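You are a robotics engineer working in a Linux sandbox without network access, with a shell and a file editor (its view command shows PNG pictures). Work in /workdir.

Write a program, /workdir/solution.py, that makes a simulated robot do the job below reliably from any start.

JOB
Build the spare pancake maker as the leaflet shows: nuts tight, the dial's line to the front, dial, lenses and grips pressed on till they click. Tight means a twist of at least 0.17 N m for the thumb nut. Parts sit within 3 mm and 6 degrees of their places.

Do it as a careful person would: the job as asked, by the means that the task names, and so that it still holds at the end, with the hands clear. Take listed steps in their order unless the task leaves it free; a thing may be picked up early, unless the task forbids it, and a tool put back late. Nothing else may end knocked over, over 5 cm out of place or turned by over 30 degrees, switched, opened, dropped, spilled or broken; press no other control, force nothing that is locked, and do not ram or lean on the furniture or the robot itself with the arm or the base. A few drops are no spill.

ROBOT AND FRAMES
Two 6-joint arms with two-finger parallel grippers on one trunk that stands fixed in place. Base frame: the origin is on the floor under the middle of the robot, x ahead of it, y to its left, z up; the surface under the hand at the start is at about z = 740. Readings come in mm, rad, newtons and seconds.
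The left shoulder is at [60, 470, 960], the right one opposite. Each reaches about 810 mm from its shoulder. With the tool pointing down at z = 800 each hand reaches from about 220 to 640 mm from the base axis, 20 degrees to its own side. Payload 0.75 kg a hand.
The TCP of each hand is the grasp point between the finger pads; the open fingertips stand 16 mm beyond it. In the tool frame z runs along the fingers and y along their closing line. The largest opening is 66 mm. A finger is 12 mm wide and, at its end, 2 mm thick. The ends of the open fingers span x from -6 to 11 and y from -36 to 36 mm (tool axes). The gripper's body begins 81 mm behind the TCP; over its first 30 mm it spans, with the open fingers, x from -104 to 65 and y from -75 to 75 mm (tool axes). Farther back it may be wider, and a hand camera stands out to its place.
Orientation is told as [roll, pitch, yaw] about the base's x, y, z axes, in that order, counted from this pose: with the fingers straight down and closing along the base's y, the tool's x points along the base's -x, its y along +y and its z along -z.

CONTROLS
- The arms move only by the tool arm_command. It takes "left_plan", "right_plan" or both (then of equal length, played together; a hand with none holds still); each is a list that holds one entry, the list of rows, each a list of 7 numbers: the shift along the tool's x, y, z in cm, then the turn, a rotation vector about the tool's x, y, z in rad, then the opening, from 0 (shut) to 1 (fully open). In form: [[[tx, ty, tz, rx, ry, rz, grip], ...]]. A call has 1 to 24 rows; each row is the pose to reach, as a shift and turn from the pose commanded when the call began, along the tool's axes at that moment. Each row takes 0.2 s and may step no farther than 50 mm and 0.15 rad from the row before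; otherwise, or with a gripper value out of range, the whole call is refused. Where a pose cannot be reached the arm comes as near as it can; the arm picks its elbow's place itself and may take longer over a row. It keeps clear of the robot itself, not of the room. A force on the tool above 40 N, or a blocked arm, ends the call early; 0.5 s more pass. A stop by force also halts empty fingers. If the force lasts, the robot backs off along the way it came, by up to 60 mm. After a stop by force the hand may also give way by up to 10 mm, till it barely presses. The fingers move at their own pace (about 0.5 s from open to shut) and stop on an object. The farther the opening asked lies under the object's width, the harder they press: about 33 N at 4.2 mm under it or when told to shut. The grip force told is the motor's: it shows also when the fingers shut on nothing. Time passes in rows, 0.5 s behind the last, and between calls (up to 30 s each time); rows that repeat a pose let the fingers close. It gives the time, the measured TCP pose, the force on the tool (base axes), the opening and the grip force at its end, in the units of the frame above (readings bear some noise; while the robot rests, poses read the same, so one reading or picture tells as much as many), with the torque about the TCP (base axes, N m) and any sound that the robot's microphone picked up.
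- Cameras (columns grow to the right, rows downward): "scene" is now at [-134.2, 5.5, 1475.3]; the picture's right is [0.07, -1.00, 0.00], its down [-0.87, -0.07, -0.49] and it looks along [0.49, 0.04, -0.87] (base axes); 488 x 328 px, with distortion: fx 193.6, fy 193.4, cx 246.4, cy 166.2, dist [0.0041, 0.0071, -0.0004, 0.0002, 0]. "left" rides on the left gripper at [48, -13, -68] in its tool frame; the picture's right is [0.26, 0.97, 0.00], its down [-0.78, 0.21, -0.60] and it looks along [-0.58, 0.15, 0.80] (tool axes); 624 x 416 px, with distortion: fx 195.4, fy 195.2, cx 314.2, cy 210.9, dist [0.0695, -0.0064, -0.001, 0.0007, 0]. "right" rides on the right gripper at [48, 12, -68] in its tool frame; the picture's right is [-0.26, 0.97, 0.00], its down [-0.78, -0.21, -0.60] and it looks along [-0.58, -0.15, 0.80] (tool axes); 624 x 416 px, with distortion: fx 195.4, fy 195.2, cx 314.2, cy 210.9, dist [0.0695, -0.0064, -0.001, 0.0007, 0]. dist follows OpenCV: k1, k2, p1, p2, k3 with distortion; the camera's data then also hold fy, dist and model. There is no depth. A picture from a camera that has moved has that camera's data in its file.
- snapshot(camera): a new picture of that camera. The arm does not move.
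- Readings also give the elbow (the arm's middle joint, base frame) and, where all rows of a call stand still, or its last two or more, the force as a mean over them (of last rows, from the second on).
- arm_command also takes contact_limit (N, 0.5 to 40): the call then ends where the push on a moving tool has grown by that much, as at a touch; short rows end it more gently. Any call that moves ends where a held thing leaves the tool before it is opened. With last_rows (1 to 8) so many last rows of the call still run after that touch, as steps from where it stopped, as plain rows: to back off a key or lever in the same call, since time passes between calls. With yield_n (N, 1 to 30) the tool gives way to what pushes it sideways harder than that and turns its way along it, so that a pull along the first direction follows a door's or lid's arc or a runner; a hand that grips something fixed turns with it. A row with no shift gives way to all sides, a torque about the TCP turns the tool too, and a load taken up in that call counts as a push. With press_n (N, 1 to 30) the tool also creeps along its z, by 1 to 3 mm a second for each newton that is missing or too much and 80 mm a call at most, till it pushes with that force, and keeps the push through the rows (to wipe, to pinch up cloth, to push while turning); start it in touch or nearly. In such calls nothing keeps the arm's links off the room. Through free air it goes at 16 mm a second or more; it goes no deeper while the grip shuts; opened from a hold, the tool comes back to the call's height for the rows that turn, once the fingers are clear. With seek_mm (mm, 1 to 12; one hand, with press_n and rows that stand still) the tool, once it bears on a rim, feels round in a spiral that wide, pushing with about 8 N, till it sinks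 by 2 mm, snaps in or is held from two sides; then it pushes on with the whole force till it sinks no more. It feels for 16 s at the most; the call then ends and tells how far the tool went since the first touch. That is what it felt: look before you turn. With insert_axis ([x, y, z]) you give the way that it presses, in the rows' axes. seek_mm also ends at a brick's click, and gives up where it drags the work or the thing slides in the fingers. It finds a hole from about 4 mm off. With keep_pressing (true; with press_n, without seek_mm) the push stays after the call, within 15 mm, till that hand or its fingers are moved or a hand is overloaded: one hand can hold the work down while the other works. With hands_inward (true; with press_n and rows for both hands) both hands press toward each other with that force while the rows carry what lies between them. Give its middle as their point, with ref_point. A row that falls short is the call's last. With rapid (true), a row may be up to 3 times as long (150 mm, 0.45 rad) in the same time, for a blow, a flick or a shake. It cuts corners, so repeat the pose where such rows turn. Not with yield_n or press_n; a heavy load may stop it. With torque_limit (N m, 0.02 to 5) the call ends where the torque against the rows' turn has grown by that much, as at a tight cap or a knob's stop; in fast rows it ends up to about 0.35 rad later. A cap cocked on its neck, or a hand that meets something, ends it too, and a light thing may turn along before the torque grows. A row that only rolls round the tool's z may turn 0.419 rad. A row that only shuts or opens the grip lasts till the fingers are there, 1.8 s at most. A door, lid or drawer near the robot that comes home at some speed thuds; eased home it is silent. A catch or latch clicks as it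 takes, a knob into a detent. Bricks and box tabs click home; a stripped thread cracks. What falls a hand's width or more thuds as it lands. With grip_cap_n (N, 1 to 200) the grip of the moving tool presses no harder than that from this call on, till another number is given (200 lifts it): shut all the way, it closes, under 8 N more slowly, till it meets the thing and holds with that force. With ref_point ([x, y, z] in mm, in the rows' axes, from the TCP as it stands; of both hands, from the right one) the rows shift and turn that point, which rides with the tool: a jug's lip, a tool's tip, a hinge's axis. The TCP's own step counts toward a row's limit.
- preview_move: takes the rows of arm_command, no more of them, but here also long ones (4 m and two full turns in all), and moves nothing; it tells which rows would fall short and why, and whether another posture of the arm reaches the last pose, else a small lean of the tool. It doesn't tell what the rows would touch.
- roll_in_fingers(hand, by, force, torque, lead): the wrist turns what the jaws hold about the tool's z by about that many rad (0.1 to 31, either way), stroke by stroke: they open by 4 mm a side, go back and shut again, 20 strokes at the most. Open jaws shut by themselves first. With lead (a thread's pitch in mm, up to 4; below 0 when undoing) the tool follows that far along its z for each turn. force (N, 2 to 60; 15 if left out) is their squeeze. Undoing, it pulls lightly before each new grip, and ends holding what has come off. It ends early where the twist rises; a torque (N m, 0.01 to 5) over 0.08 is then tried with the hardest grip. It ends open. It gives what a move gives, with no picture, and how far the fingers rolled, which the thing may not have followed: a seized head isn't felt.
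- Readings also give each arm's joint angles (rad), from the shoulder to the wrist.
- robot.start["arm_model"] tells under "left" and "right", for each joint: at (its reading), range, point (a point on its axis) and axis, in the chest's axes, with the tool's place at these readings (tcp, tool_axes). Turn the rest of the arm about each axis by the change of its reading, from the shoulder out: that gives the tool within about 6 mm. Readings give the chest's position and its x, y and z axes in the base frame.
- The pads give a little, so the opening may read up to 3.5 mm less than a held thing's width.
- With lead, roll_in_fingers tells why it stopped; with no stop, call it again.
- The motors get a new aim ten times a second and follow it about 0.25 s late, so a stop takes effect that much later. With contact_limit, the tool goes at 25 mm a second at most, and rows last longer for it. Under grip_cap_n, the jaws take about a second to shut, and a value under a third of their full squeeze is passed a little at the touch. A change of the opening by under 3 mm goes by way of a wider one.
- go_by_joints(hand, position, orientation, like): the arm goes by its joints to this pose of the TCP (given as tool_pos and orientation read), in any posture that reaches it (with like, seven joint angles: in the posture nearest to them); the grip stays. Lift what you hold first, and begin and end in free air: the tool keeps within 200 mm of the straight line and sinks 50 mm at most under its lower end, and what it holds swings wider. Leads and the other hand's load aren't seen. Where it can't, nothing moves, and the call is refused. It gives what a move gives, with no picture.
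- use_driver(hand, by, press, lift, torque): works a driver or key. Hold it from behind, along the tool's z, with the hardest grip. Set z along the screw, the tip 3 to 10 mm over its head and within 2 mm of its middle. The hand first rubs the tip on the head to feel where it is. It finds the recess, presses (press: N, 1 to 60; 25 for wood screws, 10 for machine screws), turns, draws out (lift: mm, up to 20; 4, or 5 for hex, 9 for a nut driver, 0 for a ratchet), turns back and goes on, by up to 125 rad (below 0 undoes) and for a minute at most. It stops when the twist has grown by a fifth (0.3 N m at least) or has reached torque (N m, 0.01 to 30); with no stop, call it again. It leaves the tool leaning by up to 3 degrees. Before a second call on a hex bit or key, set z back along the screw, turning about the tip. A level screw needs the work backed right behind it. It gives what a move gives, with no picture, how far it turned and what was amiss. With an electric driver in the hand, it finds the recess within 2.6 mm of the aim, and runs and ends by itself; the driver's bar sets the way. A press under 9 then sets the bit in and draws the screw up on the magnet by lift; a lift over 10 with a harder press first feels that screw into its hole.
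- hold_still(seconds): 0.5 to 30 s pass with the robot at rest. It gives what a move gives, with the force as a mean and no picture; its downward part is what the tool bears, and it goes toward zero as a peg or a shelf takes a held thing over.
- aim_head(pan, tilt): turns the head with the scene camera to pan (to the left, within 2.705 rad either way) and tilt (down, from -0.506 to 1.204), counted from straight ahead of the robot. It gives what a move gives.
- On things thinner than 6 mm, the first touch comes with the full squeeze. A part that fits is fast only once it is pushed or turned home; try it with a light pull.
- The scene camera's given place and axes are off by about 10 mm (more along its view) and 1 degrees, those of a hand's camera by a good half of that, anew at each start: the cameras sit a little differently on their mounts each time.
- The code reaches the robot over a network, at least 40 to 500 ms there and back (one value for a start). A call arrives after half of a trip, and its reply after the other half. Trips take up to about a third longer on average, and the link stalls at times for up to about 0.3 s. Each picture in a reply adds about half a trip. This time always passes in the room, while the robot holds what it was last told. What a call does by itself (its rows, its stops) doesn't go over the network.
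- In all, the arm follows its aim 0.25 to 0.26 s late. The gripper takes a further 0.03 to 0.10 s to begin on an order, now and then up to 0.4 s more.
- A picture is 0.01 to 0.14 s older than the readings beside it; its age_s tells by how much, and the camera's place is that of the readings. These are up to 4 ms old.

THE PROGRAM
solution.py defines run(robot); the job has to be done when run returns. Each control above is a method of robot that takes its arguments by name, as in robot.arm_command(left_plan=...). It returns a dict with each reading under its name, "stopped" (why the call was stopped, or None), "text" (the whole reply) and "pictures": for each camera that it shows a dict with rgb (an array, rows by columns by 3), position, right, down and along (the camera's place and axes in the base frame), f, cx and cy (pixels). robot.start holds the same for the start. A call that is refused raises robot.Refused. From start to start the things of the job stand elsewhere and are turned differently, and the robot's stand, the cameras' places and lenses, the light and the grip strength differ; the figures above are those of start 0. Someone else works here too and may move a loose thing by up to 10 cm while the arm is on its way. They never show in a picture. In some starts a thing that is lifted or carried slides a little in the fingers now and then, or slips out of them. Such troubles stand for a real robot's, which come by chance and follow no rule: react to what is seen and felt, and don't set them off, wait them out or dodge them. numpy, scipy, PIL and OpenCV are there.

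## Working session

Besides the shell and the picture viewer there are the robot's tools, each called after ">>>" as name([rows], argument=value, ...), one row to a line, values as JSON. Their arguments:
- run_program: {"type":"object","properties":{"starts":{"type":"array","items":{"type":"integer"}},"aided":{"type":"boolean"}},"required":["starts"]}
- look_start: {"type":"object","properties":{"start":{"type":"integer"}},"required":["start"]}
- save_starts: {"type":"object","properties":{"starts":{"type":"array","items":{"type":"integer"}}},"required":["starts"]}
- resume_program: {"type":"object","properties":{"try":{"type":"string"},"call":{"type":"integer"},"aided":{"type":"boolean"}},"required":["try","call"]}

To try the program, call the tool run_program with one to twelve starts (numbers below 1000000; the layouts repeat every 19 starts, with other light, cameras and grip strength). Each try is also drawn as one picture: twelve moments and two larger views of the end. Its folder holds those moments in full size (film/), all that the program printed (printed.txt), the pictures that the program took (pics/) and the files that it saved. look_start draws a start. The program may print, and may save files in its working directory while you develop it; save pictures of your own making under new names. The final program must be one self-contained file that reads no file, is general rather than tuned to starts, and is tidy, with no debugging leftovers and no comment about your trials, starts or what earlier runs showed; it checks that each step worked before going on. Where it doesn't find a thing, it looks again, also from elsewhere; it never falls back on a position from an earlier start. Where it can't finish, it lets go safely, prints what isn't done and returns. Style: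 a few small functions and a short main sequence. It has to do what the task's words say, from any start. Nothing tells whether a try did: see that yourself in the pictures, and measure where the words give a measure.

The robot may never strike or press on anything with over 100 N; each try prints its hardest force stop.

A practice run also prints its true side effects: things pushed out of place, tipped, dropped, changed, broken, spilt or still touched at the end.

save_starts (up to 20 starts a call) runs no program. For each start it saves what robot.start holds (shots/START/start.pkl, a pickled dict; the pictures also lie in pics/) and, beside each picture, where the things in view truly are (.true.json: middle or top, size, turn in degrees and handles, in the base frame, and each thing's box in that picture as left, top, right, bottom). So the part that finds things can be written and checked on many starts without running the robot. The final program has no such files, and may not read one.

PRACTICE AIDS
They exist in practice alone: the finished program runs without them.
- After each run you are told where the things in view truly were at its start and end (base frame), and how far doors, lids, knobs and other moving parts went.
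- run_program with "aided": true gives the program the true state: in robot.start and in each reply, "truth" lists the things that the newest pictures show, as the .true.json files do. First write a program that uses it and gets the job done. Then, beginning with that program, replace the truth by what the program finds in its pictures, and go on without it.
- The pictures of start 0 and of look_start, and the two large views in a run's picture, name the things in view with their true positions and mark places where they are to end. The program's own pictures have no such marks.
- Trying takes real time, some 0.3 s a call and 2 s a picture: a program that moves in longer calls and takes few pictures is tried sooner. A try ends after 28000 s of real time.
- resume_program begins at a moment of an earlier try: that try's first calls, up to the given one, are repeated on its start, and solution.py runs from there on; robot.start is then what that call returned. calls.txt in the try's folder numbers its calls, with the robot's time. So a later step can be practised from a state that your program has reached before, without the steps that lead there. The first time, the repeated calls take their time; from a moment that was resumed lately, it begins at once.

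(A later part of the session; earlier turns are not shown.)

```bash
cd /workdir; ls; wc -l src/*.py x/lib.py
```

```text
__pycache__
all17.sh
base0.py
build.sh
bund.py
cal0.pkl
cams.pkl
ck.py
dev.py
ed.py
fin.py
fing.py
hb.pkl
hb2.pkl
mb.py
mb1.pkl
mb2.pkl
mb3.pkl
mock
mock.py
mods.py
nut.sh
p1.py
p2.py
pan.py
parts.pkl
pics
rows.pkl
runs
shots
show.py
solution.py
src
src_old4
src_old5
src_old7
src_old9
start0
t1.py
t10.py
t11.py
t12.py
t13.py
t14.py
t15.py
t16.py
t17.py
t18.py
t19.py
t2.py
t20.py
t21.py
t22.py
t23.py
t24.py
t25.py
t26.py
t27.py
t28.py
t29.py
t3.py
t30.py
t31.py
t32.py
t33.py
t34.py
t35.py
t36.py
t37.py
t38.py
t39.py
t4.py
t40.py
t41.py
t42.py
t43.py
t44.py
t45.py
t46.py
t47.py
t48.py
t49.py
t5.py
t50.py
t51.py
t52.py
t6.py
t7.py
t8.py
t9.py
tools.py
tr.sh
v
x
   105 src/a_geometry.py
   173 src/b_solids.py
    64 src/c_parts.py
   162 src/d_vision.py
   184 src/e_arm.py
    73 src/f_world.py
   254 src/g_hand.py
   340 src/i_plan.py
   185 src/j_find.py
   307 src/k_moves.py
   154 src/m_main.py
   152 x/lib.py
  2153 total
```

```bash
cd /workdir; cat src/a_geometry.py src/b_solids.py src/c_parts.py
```

```text
"""Builds the spare pancake maker in the leaflet's order.

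The joints read some degrees wrong, so every grasp and every fit is steered by the hand's camera: the edges of
simple solid models of the parts are matched to the picture. Lengths are in mm, angles in rad, poses are 4 x 4.
"""
import contextlib
import functools
import itertools
import math
from collections import Counter
from dataclasses import dataclass

import cv2
import numpy as np
from scipy.spatial import ConvexHull, cKDTree
from scipy.spatial.distance import cdist
from scipy.spatial.transform import Rotation

TABLE = 740.0
UP = np.array([0.0, 0.0, 1.0])


class Trouble(Exception):
    """A step did not work."""


class Halt(Trouble):
    """A move was stopped before its end."""


# ---------------------------------------------------------------- poses

def turn(vector):
    return cv2.Rodrigues(np.asarray(vector, float))[0]


def turn_vector(rotation):
    return Rotation.from_matrix(rotation[:3, :3]).as_rotvec()


def pose(place=(0, 0, 0), rotation=np.eye(3)):
    result = np.eye(4)
    result[:3, :3], result[:3, 3] = rotation, place
    return result


def upright(x, y, z=TABLE, yaw=0.0):
    return pose((x, y, z), turn((0, 0, yaw)))


def inverse(frame):
    return pose(-frame[:3, :3].T @ frame[:3, 3], frame[:3, :3].T)


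def carry(frame, points):
    return np.asarray(points, float) @ frame[:3, :3].T + frame[:3, 3]


def nudged(frame, step):
    """The frame shifted by step[:3] and turned by step[3:], along its own axes."""
    return frame @ pose(step[:3], turn(step[3:]))


def step_between(first, second):
    relative = inverse(first) @ second
    return np.r_[relative[:3, 3], turn_vector(relative)]


def between(start, end, count):
    return np.array([nudged(start, step_between(start, end) * share) for share in np.linspace(0, 1, count)])


def adjoint(frame):
    """Turns small steps along the axes of a frame into steps along the axes that the frame is given in."""
    rotation = frame[:3, :3]
    return np.block([[rotation, np.cross(frame[:3, 3], rotation.T).T], [0 * rotation, rotation]])


def shifted(frame, shift):
    return pose(frame[:3, 3] + shift, frame[:3, :3])


def yaw_of(frame):
    return math.atan2(frame[1, 0], frame[0, 0])


def tilt_of(frame):
    return math.acos(min(abs(frame[2, 2]), 1.0))


def wrap(angle, period=2 * math.pi):
    return (angle + period / 2) % period - period / 2


def norm(vectors):
    return np.linalg.norm(vectors, axis=-1)


def unit(vectors):
    return vectors / (norm(vectors)[..., None] + 1e-12)


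def polar(radius, degrees):
    return radius * math.cos(math.radians(degrees)), radius * math.sin(math.radians(degrees))


# ---------------------------------------------------------------- solids: their edges, and where rays enter them

PAINT = 0.02


def spaced(length):
    count = int(np.clip(round(length / 2.0), 3, 150))
    return (np.arange(count)[:, None] + 0.5) / count


def line(start, end):
    start, end = np.asarray(start, float), np.asarray(end, float)
    share = spaced(norm(end - start))
    return np.c_[start + share * (end - start), np.tile(unit(end - start), (len(share), 1))]


def circle(centre, radius, z):
    angle = 2 * math.pi * spaced(max(2 * math.pi * radius, 32))
    return np.c_[centre + radius * np.c_[np.cos(angle), np.sin(angle)], 0 * angle + z,
                 -np.sin(angle), np.cos(angle), 0 * angle]


def within_radius(offset, rays, radius):
    """The stretch of each ray that lies within the radius of an axis; offset and rays are square to that axis."""
    a, b = (rays ** 2).sum(-1) + 1e-12, (rays * offset).sum(-1)
    square = b * b - a * ((offset ** 2).sum(-1) - radius ** 2)
    root = np.sqrt(np.maximum(square, 0))
    return np.where(square > 0, (-b - root) / a, np.inf), (-b + root) / a


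def within_heights(eye, rays, low, high):
    ends = (np.array([[low], [high]]) - eye[2]) / (rays[:, 2] + 1e-12)
    return ends.min(0), ends.max(0)


class Round:
    """An upright cylinder or tube. One with no height is a painted disc; a smooth one shows only its outline."""

    def __init__(self, colour, radius, low, high, at=(0, 0), bore=0.0, smooth=False):
        self.colour, self.radius, self.low, self.high, self.bore = colour, radius, low, max(high, low + PAINT), bore
        self.at, self.smooth = np.array(at, float), smooth

    def edges(self, eye):
        result = [circle(self.at, radius, self.high) for radius in (self.radius, self.bore) if radius]
        if self.high - self.low > 1:
            result.append(circle(self.at, self.radius, self.low))
            away = eye[:2] - self.at
            spread = math.degrees(math.acos(min(self.radius / norm(away), 1)))
            for side in (-spread, spread):
                foot = self.at + polar(self.radius + 0.02, math.degrees(math.atan2(away[1], away[0])) + side)
                result.append(line((*foot, self.low), (*foot, self.high)))
        return np.vstack(result)

    def enter(self, eye, rays):
        top, bottom = within_heights(eye, rays, self.low, self.high)
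        near, far = within_radius(eye[:2] - self.at, rays[:, :2], self.radius)
        depth = np.maximum(top, near)
        if self.bore:
            inside, wall = within_radius(eye[:2] - self.at, rays[:, :2], self.bore)
            depth = np.where((inside < depth) & (depth < wall), wall, depth)
        return np.where((depth < np.minimum(bottom, far)) & (depth > 0), depth, np.inf), depth == top


class Prism:
    """An upright convex prism, its corners counter-clockwise. One with no height is a painted patch."""
    smooth = False

    def __init__(self, colour, corners, low, high):
        self.colour, self.corners, self.low, self.high = colour, np.array(corners, float), low, max(high, low + PAINT)

    def edges(self, eye):
        result = []
        for a, b in zip(self.corners, np.roll(self.corners, -1, 0)):
            result.append(line((*a, self.high), (*b, self.high)))
            if self.high - self.low > 1:
                result += [line((*a, self.low), (*b, self.low)), line((*a, self.low), (*a, self.high))]
        return np.vstack(result)

    def enter(self, eye, rays):
        top, bottom = within_heights(eye, rays, self.low, self.high)
        outward = (np.roll(self.corners, -1, 0) - self.corners)[:, ::-1] * (1, -1)
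        rate = rays[:, :2] @ outward.T + 1e-12
        crossing = ((self.corners - eye[:2]) * outward).sum(1) / rate
        depth = np.maximum(top, np.where(rate < 0, crossing, -np.inf).max(1))
        leave = np.minimum(bottom, np.where(rate > 0, crossing, np.inf).min(1))
        return np.where((depth < leave) & (depth > 0), depth, np.inf), depth == top


class Rod:
    """A bent round rod along a level path."""
    smooth = False

    def __init__(self, colour, radius, path, z):
        self.colour, self.radius, self.path = colour, radius, np.array([(*point, z) for point in path], float)

    def edges(self, eye):
        axis = np.vstack([line(a, b) for a, b in zip(self.path, self.path[1:])])
        side = unit(np.cross(axis[:, 3:], eye - axis[:, :3])) * (self.radius + 0.05)
        return np.vstack([np.c_[axis[:, :3] + sign * side, axis[:, 3:]] for sign in (-1, 1)])

    def enter(self, eye, rays):
        along, length = unit(np.diff(self.path, axis=0)), norm(np.diff(self.path, axis=0))
        offset = eye - self.path[:-1]
        start, rate = (offset * along).sum(1), rays @ along.T
        depth = within_radius(offset - start[:, None] * along, rays[:, None] - rate[..., None] * along, self.radius)[0]
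        reach = start + rate * np.minimum(depth, 1e6)
        depth = np.where((reach > -0.5) & (reach < length + 0.5) & (depth > 0), depth, np.inf).min(1)
        return depth, np.ones(len(rays), bool)


class Blade:
    """A fan of triangles round its first corner. Only the edges between the given corners count as its outline."""
    smooth = False

    def __init__(self, colour, corners, outline):
        self.colour, self.corners, self.outline = colour, np.array(corners, float), outline

    def edges(self, eye):
        return np.vstack([line(self.corners[a], self.corners[b]) for a, b in self.outline])

    def enter(self, eye, rays):
        depth = np.full(len(rays), np.inf)
        for b, c in zip(self.corners[1:], self.corners[2:]):
            shares = rays @ np.linalg.inv(np.array([self.corners[0], b, c]) - eye)
            depth = np.minimum(depth, np.where((shares > 0).all(1), 1 / (shares.sum(1) + 1e-12), np.inf))
        return depth, np.ones(len(rays), bool)


class Placed:
    """A solid that stands at a pose."""

    def __init__(self, solid, frame):
        self.solid, self.frame, self.colour, self.smooth = solid, frame, solid.colour, solid.smooth

    def edges(self, eye):
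        edges = self.solid.edges(carry(inverse(self.frame), eye))
        return np.c_[carry(self.frame, edges[:, :3]), edges[:, 3:] @ self.frame[:3, :3].T]

    def enter(self, eye, rays):
        return self.solid.enter(carry(inverse(self.frame), eye), rays @ self.frame[:3, :3])


def box(colour, width, depth, low, high, at=(0, 0)):
    return Prism(colour, np.array([(-1, -1), (1, -1), (1, 1), (-1, 1)]) * (width / 2, depth / 2) + at, low, high)


def cap(colour, radius, height, bevel):
    """A cylinder with a rounded upper edge."""
    return [Round(colour, radius - bevel * inward, 0, height - bevel * down, smooth=True)
            for inward, down in ((0, 0.8), (0.3, 0.28), (0.8, 0))]


def frame_of_bars(colour, width, depth, wall, low, high, at):
    """Four bars round an opening of that width and depth."""
    x, y = at
    return ([box(colour, width + 2 * wall, wall, low, high, (x, y + s * (depth + wall) / 2)) for s in (-1, 1)]
            + [box(colour, wall, depth, low, high, (x + s * (width + wall) / 2, y)) for s in (-1, 1)])


def first_hit(bodies, eye, rays):
    """How far along each ray the first of the (solids, pose) bodies lies, its colour there, and a number per face."""
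    depth, colour = np.full(len(rays), np.inf), np.tile(np.array(BLUE, float), (len(rays), 1))
    face = np.zeros(len(rays), int)
    for number, (solids, frame) in enumerate(bodies):
        local_eye, local_rays = carry(inverse(frame), eye), rays @ frame[:3, :3]
        for index, solid in enumerate(solids):
            entry, on_top = solid.enter(local_eye, local_rays)
            nearer = np.flatnonzero(entry < depth)
            depth[nearer] = entry[nearer]
            face[nearer] = 1000 * number + 1 + (0 if solid.smooth else 1 + 2 * index + on_top[nearer])
            colour[nearer] = np.where(on_top[nearer], 1.0, 0.6)[:, None] * solid.colour
    return depth, colour, face

# ---------------------------------------------------------------- the parts; x to the right, y to the back, z up

BLUE, CREAM, WHITE, BLACK, DARK = (118, 135, 154), (205, 202, 187), (220, 219, 215), (45, 45, 45), (66, 64, 63)
YELLOW, BROWN, TEAL, RED, GREEN = (200, 167, 62), (111, 85, 70), (69, 125, 130), (182, 57, 53), (56, 154, 81)
DIM_CREAM, DIM_BLUE, METAL = (168, 165, 152), (75, 86, 98), (np.nan,) * 3
SIDES = (-1, 1)
PINS = [polar(45, angle) for angle in (90, 210, 330)]
STUDS = [polar(108, angle) for angle in (225, 45)]
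PEGS = [(-113.4, 0), (113.4, 0)]
PANEL, FUSE, LAMP = -126.0, -34.0, 36.0

WEDGE = [(5.95, 0, 16), (-3.85, -0.4, 15), (-29.65, 6.6, -57), (16.05, 21.5, -34)]
KNUCKLE = [(x, y, z) for y in (3, 24) for x, z in ((16, -34), (23.5, -43), (27.5, -54), (26, -66), (-27, -57), (-27, -85))]


def on_finger(points, side, opening):
    return (np.array(points) + (0, opening / 2, 0)) * (1, side, 1)


def ear(degrees, outline):
    corners = [(radius, -half) for radius, half in outline] + [(radius, half) for radius, half in outline[::-1]]
    return Prism(DARK, np.array(corners) @ turn((0, 0, math.radians(degrees)))[:2, :2].T, 0, 4.8)


def element_path():
    half = [(11, -75), (11, -63), (18.2, -54.9)] + [polar(57.8, angle) for angle in np.linspace(-66.4, 90, 12)]
    return half + [(-x, y) for x, y in half[-2::-1]]


MODELS = {
    "fingers": [Blade(BLACK, on_finger(WEDGE, s, 65.9), ((0, 1), (1, 2), (0, 3))) for s in SIDES],
    "housing": [Round(CREAM, 95.1, 4, 42.1, bore=91), Round(DIM_CREAM, 91, 4, 10),
                box(CREAM, 114.4, 79, 8, 10, (0, -119.3)),
                *frame_of_bars(CREAM, 107.1, 54.8, 3.25, 10, 14.9, (0, PANEL)),
                *frame_of_bars(BLACK, 35.25, 25.2, 3, 10, 14.8, (0, PANEL)),
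                *frame_of_bars(BLACK, 15.25, 27.2, 3, 10, 14.8, (FUSE, PANEL)),
                *[Round(CREAM, 14.5, 3.2, 42.1, at) for at in STUDS], *[Round(METAL, 2.9, 42.1, 57, at) for at in STUDS],
                *[Round(METAL, 3.4, 10, 30.7, at) for at in PINS],
                box(CREAM, 41.2, 11.7, 10, 31, (0, -81.9)), box(CREAM, 6.2, 11.7, 31, 40.1, (0, -81.9)),
                *[box(YELLOW, 8, 11.7, 31, 31, (11 * s, -81.9)) for s in SIDES]],
    "fuse": [box(YELLOW, 13.45, 25, 0.2, 16), *[box(METAL, 8.2, 4.2, 16, 16.1, (0, 8 * s)) for s in SIDES]],
    "thermostat": [box(BROWN, 33.4, 22.4, -0.4, 20.3), box(WHITE, 30.35, 5.4, 20.3, 20.3, (0, -8.4)),
                   Round(METAL, 2.7, 20.3, 38.8), *[box(YELLOW, 5.8, 6.6, 13.3, 14.3, (9 * s, 15.2)) for s in SIDES]],
    "cover": [box(TEAL, 105.7, 53.6, 0, 28), Round(BLACK, 4.65, 28, 28),
              *[Round(colour, radius, 28, top, (LAMP * s, 0)) for s, colour in zip(SIDES, (RED, GREEN))
                for radius, top in ((11, 28), (3.4, 37.8))],
              *[Round(WHITE, radius, 28, 28, polar(20.55, angle))
                for angle, radius in ((270, 1), (200, 1.5), (130, 2), (60, 2.5))]],
    "green lens": [Round(GREEN, 7.75, 0.3, 14, smooth=True)],
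    "red lens": [Round(RED, 7.75, 0.3, 14, smooth=True)],
    "dial": [Round(BLACK, 13.8, -0.3, 16.3), box(WHITE, 3.6, 12.8, 16.3, 16.3, (0, -7.4))],
    "shield": [Round(METAL, 72.3, 0, 11.3, bore=70.6), Round(METAL, 70.6, 0, 2.3), Round(METAL, 12.75, 2.3, 24),
               *[Round(DIM_BLUE, 4.3, 2.3, 2.3, at) for at in PINS]],
    "insulator": [Round(WHITE, 17, 0, 17.8), Round(WHITE, 7.5, 17.8, 27), Round(BLACK, 3.9, 27, 27)],
    "element": [Rod(DARK, 3.9, element_path(), 4), *[Rod(YELLOW, 3.9, [(11 * s, -75), (11 * s, -87)], 4) for s in SIDES]],
    "plate": [Round(DARK, 95, 0, 9, bore=92), Round(DARK, 92, 0, 5),
              *[ear(angle, ((90, 18.5), (122, 11.8), (125.7, 5))) for angle in (0, 180)],
              *[ear(angle, ((90, 16.6), (116, 11), (121, 4.9))) for angle in (45, 225)],
              *[Round(METAL, 5.35, 4.8, 31, at) for at in PEGS], *[Round(METAL, 4.2, 4.8, 4.8, at) for at in STUDS]],
    "nut": [Round(METAL, 12.15, 4.6, 15.1), Round(BLACK, 3.15, 15.1, 15.1)],
    "grip": cap(TEAL, 13, 34, 4),
    "rest": [box(METAL, 76, 128, 0, 3), *[box(METAL, 7, 128, 3, 20, (34.5 * s, 0)) for s in SIDES]],
}
```

```bash
cd /workdir; cat src/d_vision.py src/e_arm.py
```

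```text
# ---------------------------------------------------------------- matching models to a picture

LEEWAY = (0.9, 0.9, 0.5, 0.002, 0.002, 0.004)
FEWEST_EDGES = 6


class View:
    """A picture with its lens. Points and poses are given in the camera's frame."""

    def __init__(self, picture, hidden=None):
        self.rgb = cv2.GaussianBlur(picture["rgb"].astype(np.float32), (0, 0), 0.6)
        self.focal = np.array([picture["f"], picture["fy"]])
        self.centre = np.array([picture["cx"], picture["cy"]])
        self.distortion = np.array(picture["dist"], float)
        self.told = pose(picture["position"], np.array([picture[k] for k in ("right", "down", "along")]).T)
        self.told[:3, :3] = turn(turn_vector(self.told))
        self.hidden = np.zeros(self.rgb.shape[:2], bool) if hidden is None else hidden

    def project(self, points):
        flat = np.clip(points[..., :2] / np.maximum(points[..., 2:], 1.0), -2.2, 2.2)
        x, y = flat[..., 0], flat[..., 1]
        k1, k2, p1, p2, k3 = self.distortion
        r = x * x + y * y
        gain = 1 + r * (k1 + r * (k2 + r * k3))
        bent = np.stack([x * gain + 2 * p1 * x * y + p2 * (r + 2 * x * x),
                         y * gain + p1 * (r + 2 * y * y) + 2 * p2 * x * y], -1)
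        return bent * self.focal + self.centre

    def rays(self, pixels):
        wanted = np.asarray(pixels, float)
        rays = np.concatenate([(wanted - self.centre) / self.focal, np.ones_like(wanted[..., :1])], -1)
        for _ in range(12):
            rays[..., :2] += 0.8 * (wanted - self.project(rays)) / self.focal
        return rays

    def shows(self, points, margin=3):
        pixels = np.rint(self.project(points)).astype(int)
        limit = np.array(self.hidden.shape[::-1]) - 1
        inside = ((pixels >= margin) & (pixels <= limit - margin)).all(-1) & (points[..., 2] > 15)
        pixels = np.clip(pixels, 0, limit)
        return inside & ~self.hidden[pixels[..., 1], pixels[..., 0]]

    def colours(self, pixels, image=None):
        return cv2.remap(self.rgb if image is None else image, pixels.astype(np.float32), None, cv2.INTER_LINEAR,
                         borderMode=cv2.BORDER_REPLICATE)


class Outline:
    """The visible edges of a body, each with the steps in colour to expect across it, with either side in shadow."""

    def __init__(self, view, solids, frame, others=()):
        edges = np.vstack([solid.edges(inverse(frame)[:3, 3]) for solid in solids])
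        bodies, points = [(solids, frame), *others], carry(frame, edges[:, :3])
        index = np.flatnonzero(view.shows(points))
        index = index[first_hit(bodies, np.zeros(3), points[index])[0] > 1 - 0.5 / norm(points[index])]
        points, tangents = points[index], edges[index, 3:] @ frame[:3, :3].T
        across = np.cross(points, tangents)
        aside = unit(across) * norm(points)[:, None] * 0.003
        _, colour, face = (np.split(hits, 2) for hits in first_hit(bodies, np.zeros(3), np.vstack([points + aside, points - aside])))
        step = colour[0] - colour[1]
        shiny = np.isnan(step).any(1)
        keep = (norm(across) > 0.3 * norm(points)) & (face[0] != face[1]) & (shiny | (norm(np.nan_to_num(step)) > 30))
        self.view, self.points, self.shiny = view, edges[index[keep], :3], shiny[keep]
        self.steps = unit(np.nan_to_num([a * colour[0][keep] - b * colour[1][keep] for a, b in ((1, 1), (1, 2), (2, 1))]))
        self.slack = np.maximum(0.9, 0.55 * view.focal[0] / norm(points[keep]))
        pixels = view.project(points[keep])
        self.tangent = unit(view.project(points[keep] + 0.1 * tangents[keep]) - pixels)
        self.normal = self.tangent[:, ::-1] * (-1, 1)
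        self.normal *= np.sign(((view.project((points + aside)[keep]) - pixels) * self.normal).sum(1))[:, None]

    def pixels(self, frame):
        return self.view.project(carry(frame, self.points))

    def motion(self, frame):
        """How the edge pixels move with the six small steps of the body: edges x 2 x 6."""
        sizes = np.array([0.01] * 3 + [1e-4] * 3)
        moved = np.stack([self.pixels(nudged(frame, step)) for step in np.diag(sizes)], -1)
        return (moved - self.pixels(frame)[..., None]) / sizes

    def response(self, change, some=slice(None)):
        """How well changes in colour (edges x places x 3) agree with the expected steps."""
        along = (change @ self.steps[:, some].transpose(1, 2, 0).astype(np.float32)).max(-1)
        return np.where(self.shiny[some, None], 0.8 * norm(change), along)

    def match(self, frame, reach):
        """For each edge point: how far along its normal the picture's edge lies, and how clear it is (0 to 1)."""
        offsets = np.arange(-reach - 1.5, reach + 1.6, 0.5)
        spots = self.pixels(frame)[:, None] + offsets[:, None] * self.normal[:, None]
        profile = sum(self.view.colours(spots + k * self.tangent[:, None]) for k in (-1, 0, 1)) / 3
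        strength, offsets = self.response(profile[:, 2:] - profile[:, :-2]), offsets[1:-1]
        before, middle, after = strength[:, :-2], strength[:, 1:-1], strength[:, 2:]
        peaks = np.where((middle >= before) & (middle > after) & (middle > 0), middle, 0)
        best = (np.sqrt(peaks) * np.exp(-0.5 * (offsets[1:-1] / reach) ** 2)).argmax(1)
        a, b, c, peak = (values[np.arange(len(best)), best] for values in (before, middle, after, peaks))
        fine = np.clip(0.5 * (a - c) / np.minimum(a - 2 * b + c, -1e-6), -1, 1)
        light = profile.mean((1, 2))
        return offsets[1:-1][best] + 0.5 * fine, np.clip((peak - 3) / (2 + 0.08 * light), 0, 1)

    def likely_steps(self, frame, spread, count):
        """The best few of many poses drawn from the covariance, as steps from the frame."""
        steps = np.random.default_rng(0).normal(size=(3000, 6)) @ np.linalg.cholesky(1.5 * spread).T
        steps[0] = 0
        some = np.unique(np.linspace(0, len(self.points) - 1, 160).astype(int))
        shifts = self.motion(frame)[some] @ steps.T
        blur = np.clip(shifts.std(2).mean() / 6, 0.8, 2.5)
        soft = cv2.GaussianBlur(self.view.rgb, (0, 0), blur)
        spots, normal = self.pixels(frame)[some, None] + shifts.transpose(0, 2, 1), self.normal[some, None] * blur
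        change = self.view.colours(spots + normal, soft) - self.view.colours(spots - normal, soft)
        order, chosen = np.argsort(-np.tanh(self.response(change, some) / 50).sum(0)), []
        for k in order[:200]:
            if len(chosen) < count and all(np.abs(shifts[..., k] - shifts[..., j]).mean() > blur for j in chosen):
                chosen.append(k)
        return steps[chosen]


@dataclass
class Fit:
    frame: np.ndarray
    information: np.ndarray
    quality: float
    edges: int


def refine(view, solids, start, expected, spread, others):
    """Pulls the model's edges onto the picture's, held near the expected pose by the covariance."""
    frame, stiffness, information, quality = start, np.linalg.inv(spread), np.zeros((6, 6)), 0.0
    for number, reach in enumerate((4, 3, 2.5, 2, 1.5, 1.5)):
        if number in (0, 3):
            outline = Outline(view, solids, frame, others)
        if len(outline.points) < FEWEST_EDGES:
            return Fit(frame, np.zeros((6, 6)), 0.0, 0)
        offset, clear = outline.match(frame, reach)
        slope = (outline.motion(frame) * outline.normal[..., None]).sum(1)
        step, drift = np.zeros(6), step_between(expected, frame)
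        for _ in range(4):
            weight = clear / (1 + ((offset - slope @ step) / (0.35 * reach)) ** 2) ** 2
            weight *= 4 / (1 + len(weight) / 100)
            information = (slope.T * weight) @ slope
            step = np.linalg.solve(information + stiffness, slope.T @ (weight * offset) - stiffness @ drift)
        frame = nudged(frame, step)
        quality = np.mean(np.sqrt(clear) * np.exp(-((offset - slope @ step) / outline.slack) ** 2))
    return Fit(frame, information, quality, len(outline.points))


def fit(view, solids, expected, spread, others=(), tries=3):
    """Finds a body in the picture, given its expected pose and the covariance of that pose.
    It is sought a little more widely than that, so that a wrong belief does not confirm itself."""
    outline, wide = Outline(view, solids, expected, others), spread + np.diag(np.square(LEEWAY))
    if len(outline.points) < FEWEST_EDGES:
        return Fit(expected, np.zeros((6, 6)), 0.0, 0)
    fits = [refine(view, solids, nudged(expected, step), expected, wide, others)
            for step in outline.likely_steps(expected, wide, tries)]
    best = max(fits, key=lambda found: found.quality)
    unsure = np.linalg.inv(np.linalg.inv(wide) + best.information / 100)
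    fits = [refine(view, solids, nudged(best.frame, step), expected, wide, others)
            for step in outline.likely_steps(best.frame, unsure, 1)]
    best = max([best, *fits], key=lambda found: found.quality)
    pull = (best.information + np.linalg.inv(wide)) @ step_between(expected, best.frame)
    best.frame = nudged(expected, np.linalg.solve(best.information + np.linalg.inv(spread), pull))
    return best



# ---------------------------------------------------------------- the arm: kinematics and motion

SHOULDERS = {"left": np.array([60.0, 470.0, 960.0]), "right": np.array([60.0, -470.0, 960.0])}
UPPER_ARM, FOREARM, WRIST_TO_TOOL = np.array([60.0, 0.0, 300.0]), 299.7, 199.7
LOWEST = np.array([-2.9, -1.7, 0.42, -2.0, 0.35, -2.95])
HIGHEST = np.array([2.9, 1.15, 2.9, 2.0, 2.1, 2.95])
STIFFNESS = np.array([43, 265, 227, 10, 37, 10.4]) * 1000
SCATTER = np.array([3.0, 1.5, 3.0, 3.0, 3.0, 3.0]) / 1000
MIRROR = {"left": np.array([-1, 1, 1, -1, 1, -1]), "right": np.ones(6)}
DOWN = np.diag([-1.0, 1.0, -1.0])
FULL_OPENING = 66.0


def about_y(angle):
    return turn((0, angle, 0))


def about_z(angle):
    return turn((0, 0, angle))


def tool_pose(side, joints):
    upper = about_z(joints[0]) @ about_y(joints[1])
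    fore = upper @ about_y(joints[2])
    tool = fore @ about_z(joints[3]) @ about_y(joints[4]) @ about_z(joints[5])
    return pose(SHOULDERS[side] + upper @ UPPER_ARM + fore[:, 2] * FOREARM + tool[:, 2] * WRIST_TO_TOOL, tool)


def joint_angles(side, tools):
    """The elbow-up postures for one or many tool poses. Beyond the reach the elbow comes out straight."""
    wrist = tools[..., :3, 3] - tools[..., :3, 2] * WRIST_TO_TOOL - SHOULDERS[side]
    upper, crank = norm(UPPER_ARM), math.atan2(UPPER_ARM[0], UPPER_ARM[2])
    bend = np.arccos(np.clip((norm(wrist) ** 2 - upper ** 2 - FOREARM ** 2) / (2 * upper * FOREARM), -1, 1))
    swing = np.arctan2(wrist[..., 1], wrist[..., 0])
    lift = np.arctan2(norm(wrist[..., :2]), wrist[..., 2])
    lift -= np.arctan2(FOREARM * np.sin(bend), upper + FOREARM * np.cos(bend))
    across = np.stack([-np.sin(swing), np.cos(swing), 0 * swing], -1)
    along = np.sin(lift + bend)[..., None] * np.cross(across, UP) + np.cos(lift + bend)[..., None] * UP
    hand = np.stack([np.cross(across, along), across, along], -2) @ tools[..., :3, :3]
    return np.stack([swing, lift - crank, bend + crank, np.arctan2(hand[..., 1, 2], hand[..., 0, 2]),
                     np.arccos(np.clip(hand[..., 2, 2], -1, 1)), np.arctan2(hand[..., 2, 1], -hand[..., 2, 0])], -1)


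def jacobian(side, joints, point):
    """How a point of the tool shifts, and how the tool turns, with each joint; in the base's axes."""
    tool, moved = tool_pose(side, joints), [tool_pose(side, joints + step) for step in 1e-5 * np.eye(6)]
    return np.array([np.r_[carry(other, point) - carry(tool, point), turn_vector(other[:3, :3] @ tool[:3, :3].T)]
                     for other in moved]).T / 1e-5


def wrist_reach(joints):
    return 60 * math.cos(joints[1]) + 300 * math.sin(joints[1]) + 300 * math.sin(joints[1] + joints[2])


def own_sag(joints):
    """How far the command must lead each joint to bear the arm's weight."""
    return np.array([0, -4e-5 * wrist_reach(joints), -0.011 * math.sin(joints[1] + joints[2]), 0, 0, 0])


def friction(joints):
    """How far the command must lead each joint to move it."""
    return np.array([5.0, 3.5 + 0.019 * wrist_reach(joints), 6.0, 0.5, 1.0, 2.0]) / 1000


def hand_pose(side, place, yaw, lean=0.0):
    """Fingers down, turned by yaw, their tips leaning away from the shoulder."""
    outward = unit(np.r_[np.asarray(place, float)[:2] - SHOULDERS[side][:2], 0])
    return pose(place, turn(lean * np.cross(outward, UP)) @ about_z(yaw) @ DOWN)


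class Arm:
    """One arm in terms of its joint readings. The joints are soft, so each command leads its posture."""

    def __init__(self, robot, side):
        self.robot, self.side, self.grip, self.heard = robot, side, 1.0, ""
        self.note(robot.start)
        self.aim, self.aim_known, self.weight, self.weight_at = self.joints, False, 0.0, np.zeros(3)
        self.bias, self.bias_doubt = np.zeros(6), np.full(6, 0.005 ** 2)

    def note(self, reply):
        """Takes in a reply. The joint readings are coarse, so they are blended with the tool's pose."""
        self.opening, self.heard = reply[self.side + "_opening"], self.heard + reply["text"].partition("heard:")[2]
        self.twist = reply[self.side + "_wrist_torque"][2]
        joints = np.delete(reply[self.side + "_joint angles"], 2) * MIRROR[self.side]
        tool, slopes = tool_pose(self.side, joints), jacobian(self.side, joints, np.zeros(3))
        spin = Rotation.from_euler("xyz", reply[self.side + "_orientation"]).as_matrix() @ DOWN @ tool[:3, :3].T
        miss = np.r_[reply[self.side + "_tool_pos"] - tool[:3, 3], turn_vector(spin)]
        self.joints = joints + slopes.T @ np.linalg.solve(slopes @ slopes.T + np.diag([300 ** 2] * 3 + [4] * 3), miss)

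    def row(self, command):
        step = step_between(tool_pose(self.side, self.aim), tool_pose(self.side, command))
        return [*(step / (10, 10, 10, 1, 1, 1)).tolist(), self.grip]

    def jump(self, joints):
        """Goes to a command in free air. Afterwards the commanded pose is known, whatever it was before."""
        tool, like = tool_pose(self.side, joints), np.insert(joints * MIRROR[self.side], 2, 0.0)
        spin = Rotation.from_matrix(tool[:3, :3] @ DOWN).as_euler("xyz")
        self.note(self.robot.go_by_joints(hand=self.side, position=tool[:3, 3].tolist(), orientation=spin.tolist(),
                                          like=like.tolist()))
        self.aim, self.aim_known = joints, True

    def give(self, joints, force, point):
        """How far the command must lead the joints for a point of the tool to push with that force."""
        return jacobian(self.side, joints, point)[:3].T @ force / STIFFNESS

    def balanced(self, joints):
        """The command that holds a posture."""
        load = self.give(joints, UP * self.weight, self.weight_at) if self.weight else 0
        return joints + own_sag(joints) + self.bias + load

    def course(self, legs):
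        """The commands for legs, each a list of postures and a pace, and those for coming to rest."""
        course, last = [], self.joints
        for postures, pace in legs:
            commands = []
            for posture in postures:
                self.driven = np.abs(posture - last) > 0.0005
                lead = np.sign(posture - last) * friction(posture) * self.driven
                commands, last = commands + [self.balanced(last) + lead, self.balanced(posture) + lead], posture
            course += [(commands, pace), *dwell(commands[-1], 1)]
        self.bias_doubt += (0.01 * min(norm(last - self.joints), 0.5)) ** 2 + 0.0005 ** 2
        return course + [course[-1], ([self.balanced(last)], 1)]

    def learn_sag(self, wanted):
        gain = self.bias_doubt / (self.bias_doubt + SCATTER ** 2) * self.driven
        self.bias += gain * np.clip(wanted - self.joints, -0.02, 0.02)
        self.bias_doubt *= 1 - gain

    def press(self, force, point):
        """Pushes a point of the tool down for a moment."""
        lead = self.give(self.joints, -UP * force, point)
        pushed = self.balanced(self.joints) + lead + np.tanh(lead / 0.001) * friction(self.joints)
        play({self: [([pushed], 0.15), *dwell(pushed, 2)]})

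    def roll(self, angle, pace=2.9, **options):
        """Turns the last joint alone."""
        parts = int(abs(angle) / 3) + 1
        for _ in range(parts):
            rolled = self.aim + (0, 0, 0, 0, 0, angle / parts)
            play({self: [([rolled], pace), *dwell(rolled, 2)]}, **options)

    def shut(self, force=200):
        self.grip = 0.0
        play({self: dwell(self.aim, 4)}, grip_cap_n=force)


def dwell(command, rows):
    return [([command], 1)] * rows


def resampled(points, count, clock=None):
    clock = range(len(points)) if clock is None else clock
    return list(np.transpose([np.interp(np.linspace(0, clock[-1], count), clock, column) for column in np.transpose(points)]))


def rows_needed(side, commands):
    """How many rows each step between commands takes at full pace."""
    tools = [tool_pose(side, joints) for joints in commands]
    steps = np.array([step_between(a, b) for a, b in zip(tools, tools[1:])])
    return np.maximum(norm(steps[:, :3]) / 44, norm(steps[:, 3:]) / 0.135) + 1e-6


def play(courses, **options):
    """Plays each arm's course, a list of legs with their commands and pace, so that the arms keep in step."""
    commands = {arm: [arm.aim] for arm in courses}
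    for legs in zip(*courses.values()):
        fine = {arm: resampled([commands[arm][-1], *np.clip(corners, LOWEST - 0.07, HIGHEST + 0.07)], 4 * len(corners) + 1)
                for arm, (corners, _) in zip(courses, legs)}
        clock = np.r_[0, np.cumsum(np.max([rows_needed(arm.side, own) for arm, own in fine.items()], 0)) / legs[0][1]]
        for arm, own in fine.items():
            commands[arm] += resampled(own, int(clock[-1]) + 2, clock)[1:]
    for first in range(1, len(next(iter(commands.values()))), 24):
        plans = {arm.side + "_plan": [[arm.row(command) for command in own[first:first + 24]]] for arm, own in commands.items()}
        reply = next(iter(commands)).robot.arm_command(**plans, **options)
        halt = reply["stopped"] or ("out of reach" in reply["text"] and "out of reach")
        for arm, own in commands.items():
            arm.note(reply)
            arm.aim, arm.aim_known = (arm.joints, False) if halt else (own[:first + 24][-1], arm.aim_known)
        if halt:
            raise Halt(f"an arm halted: {halt}")
```

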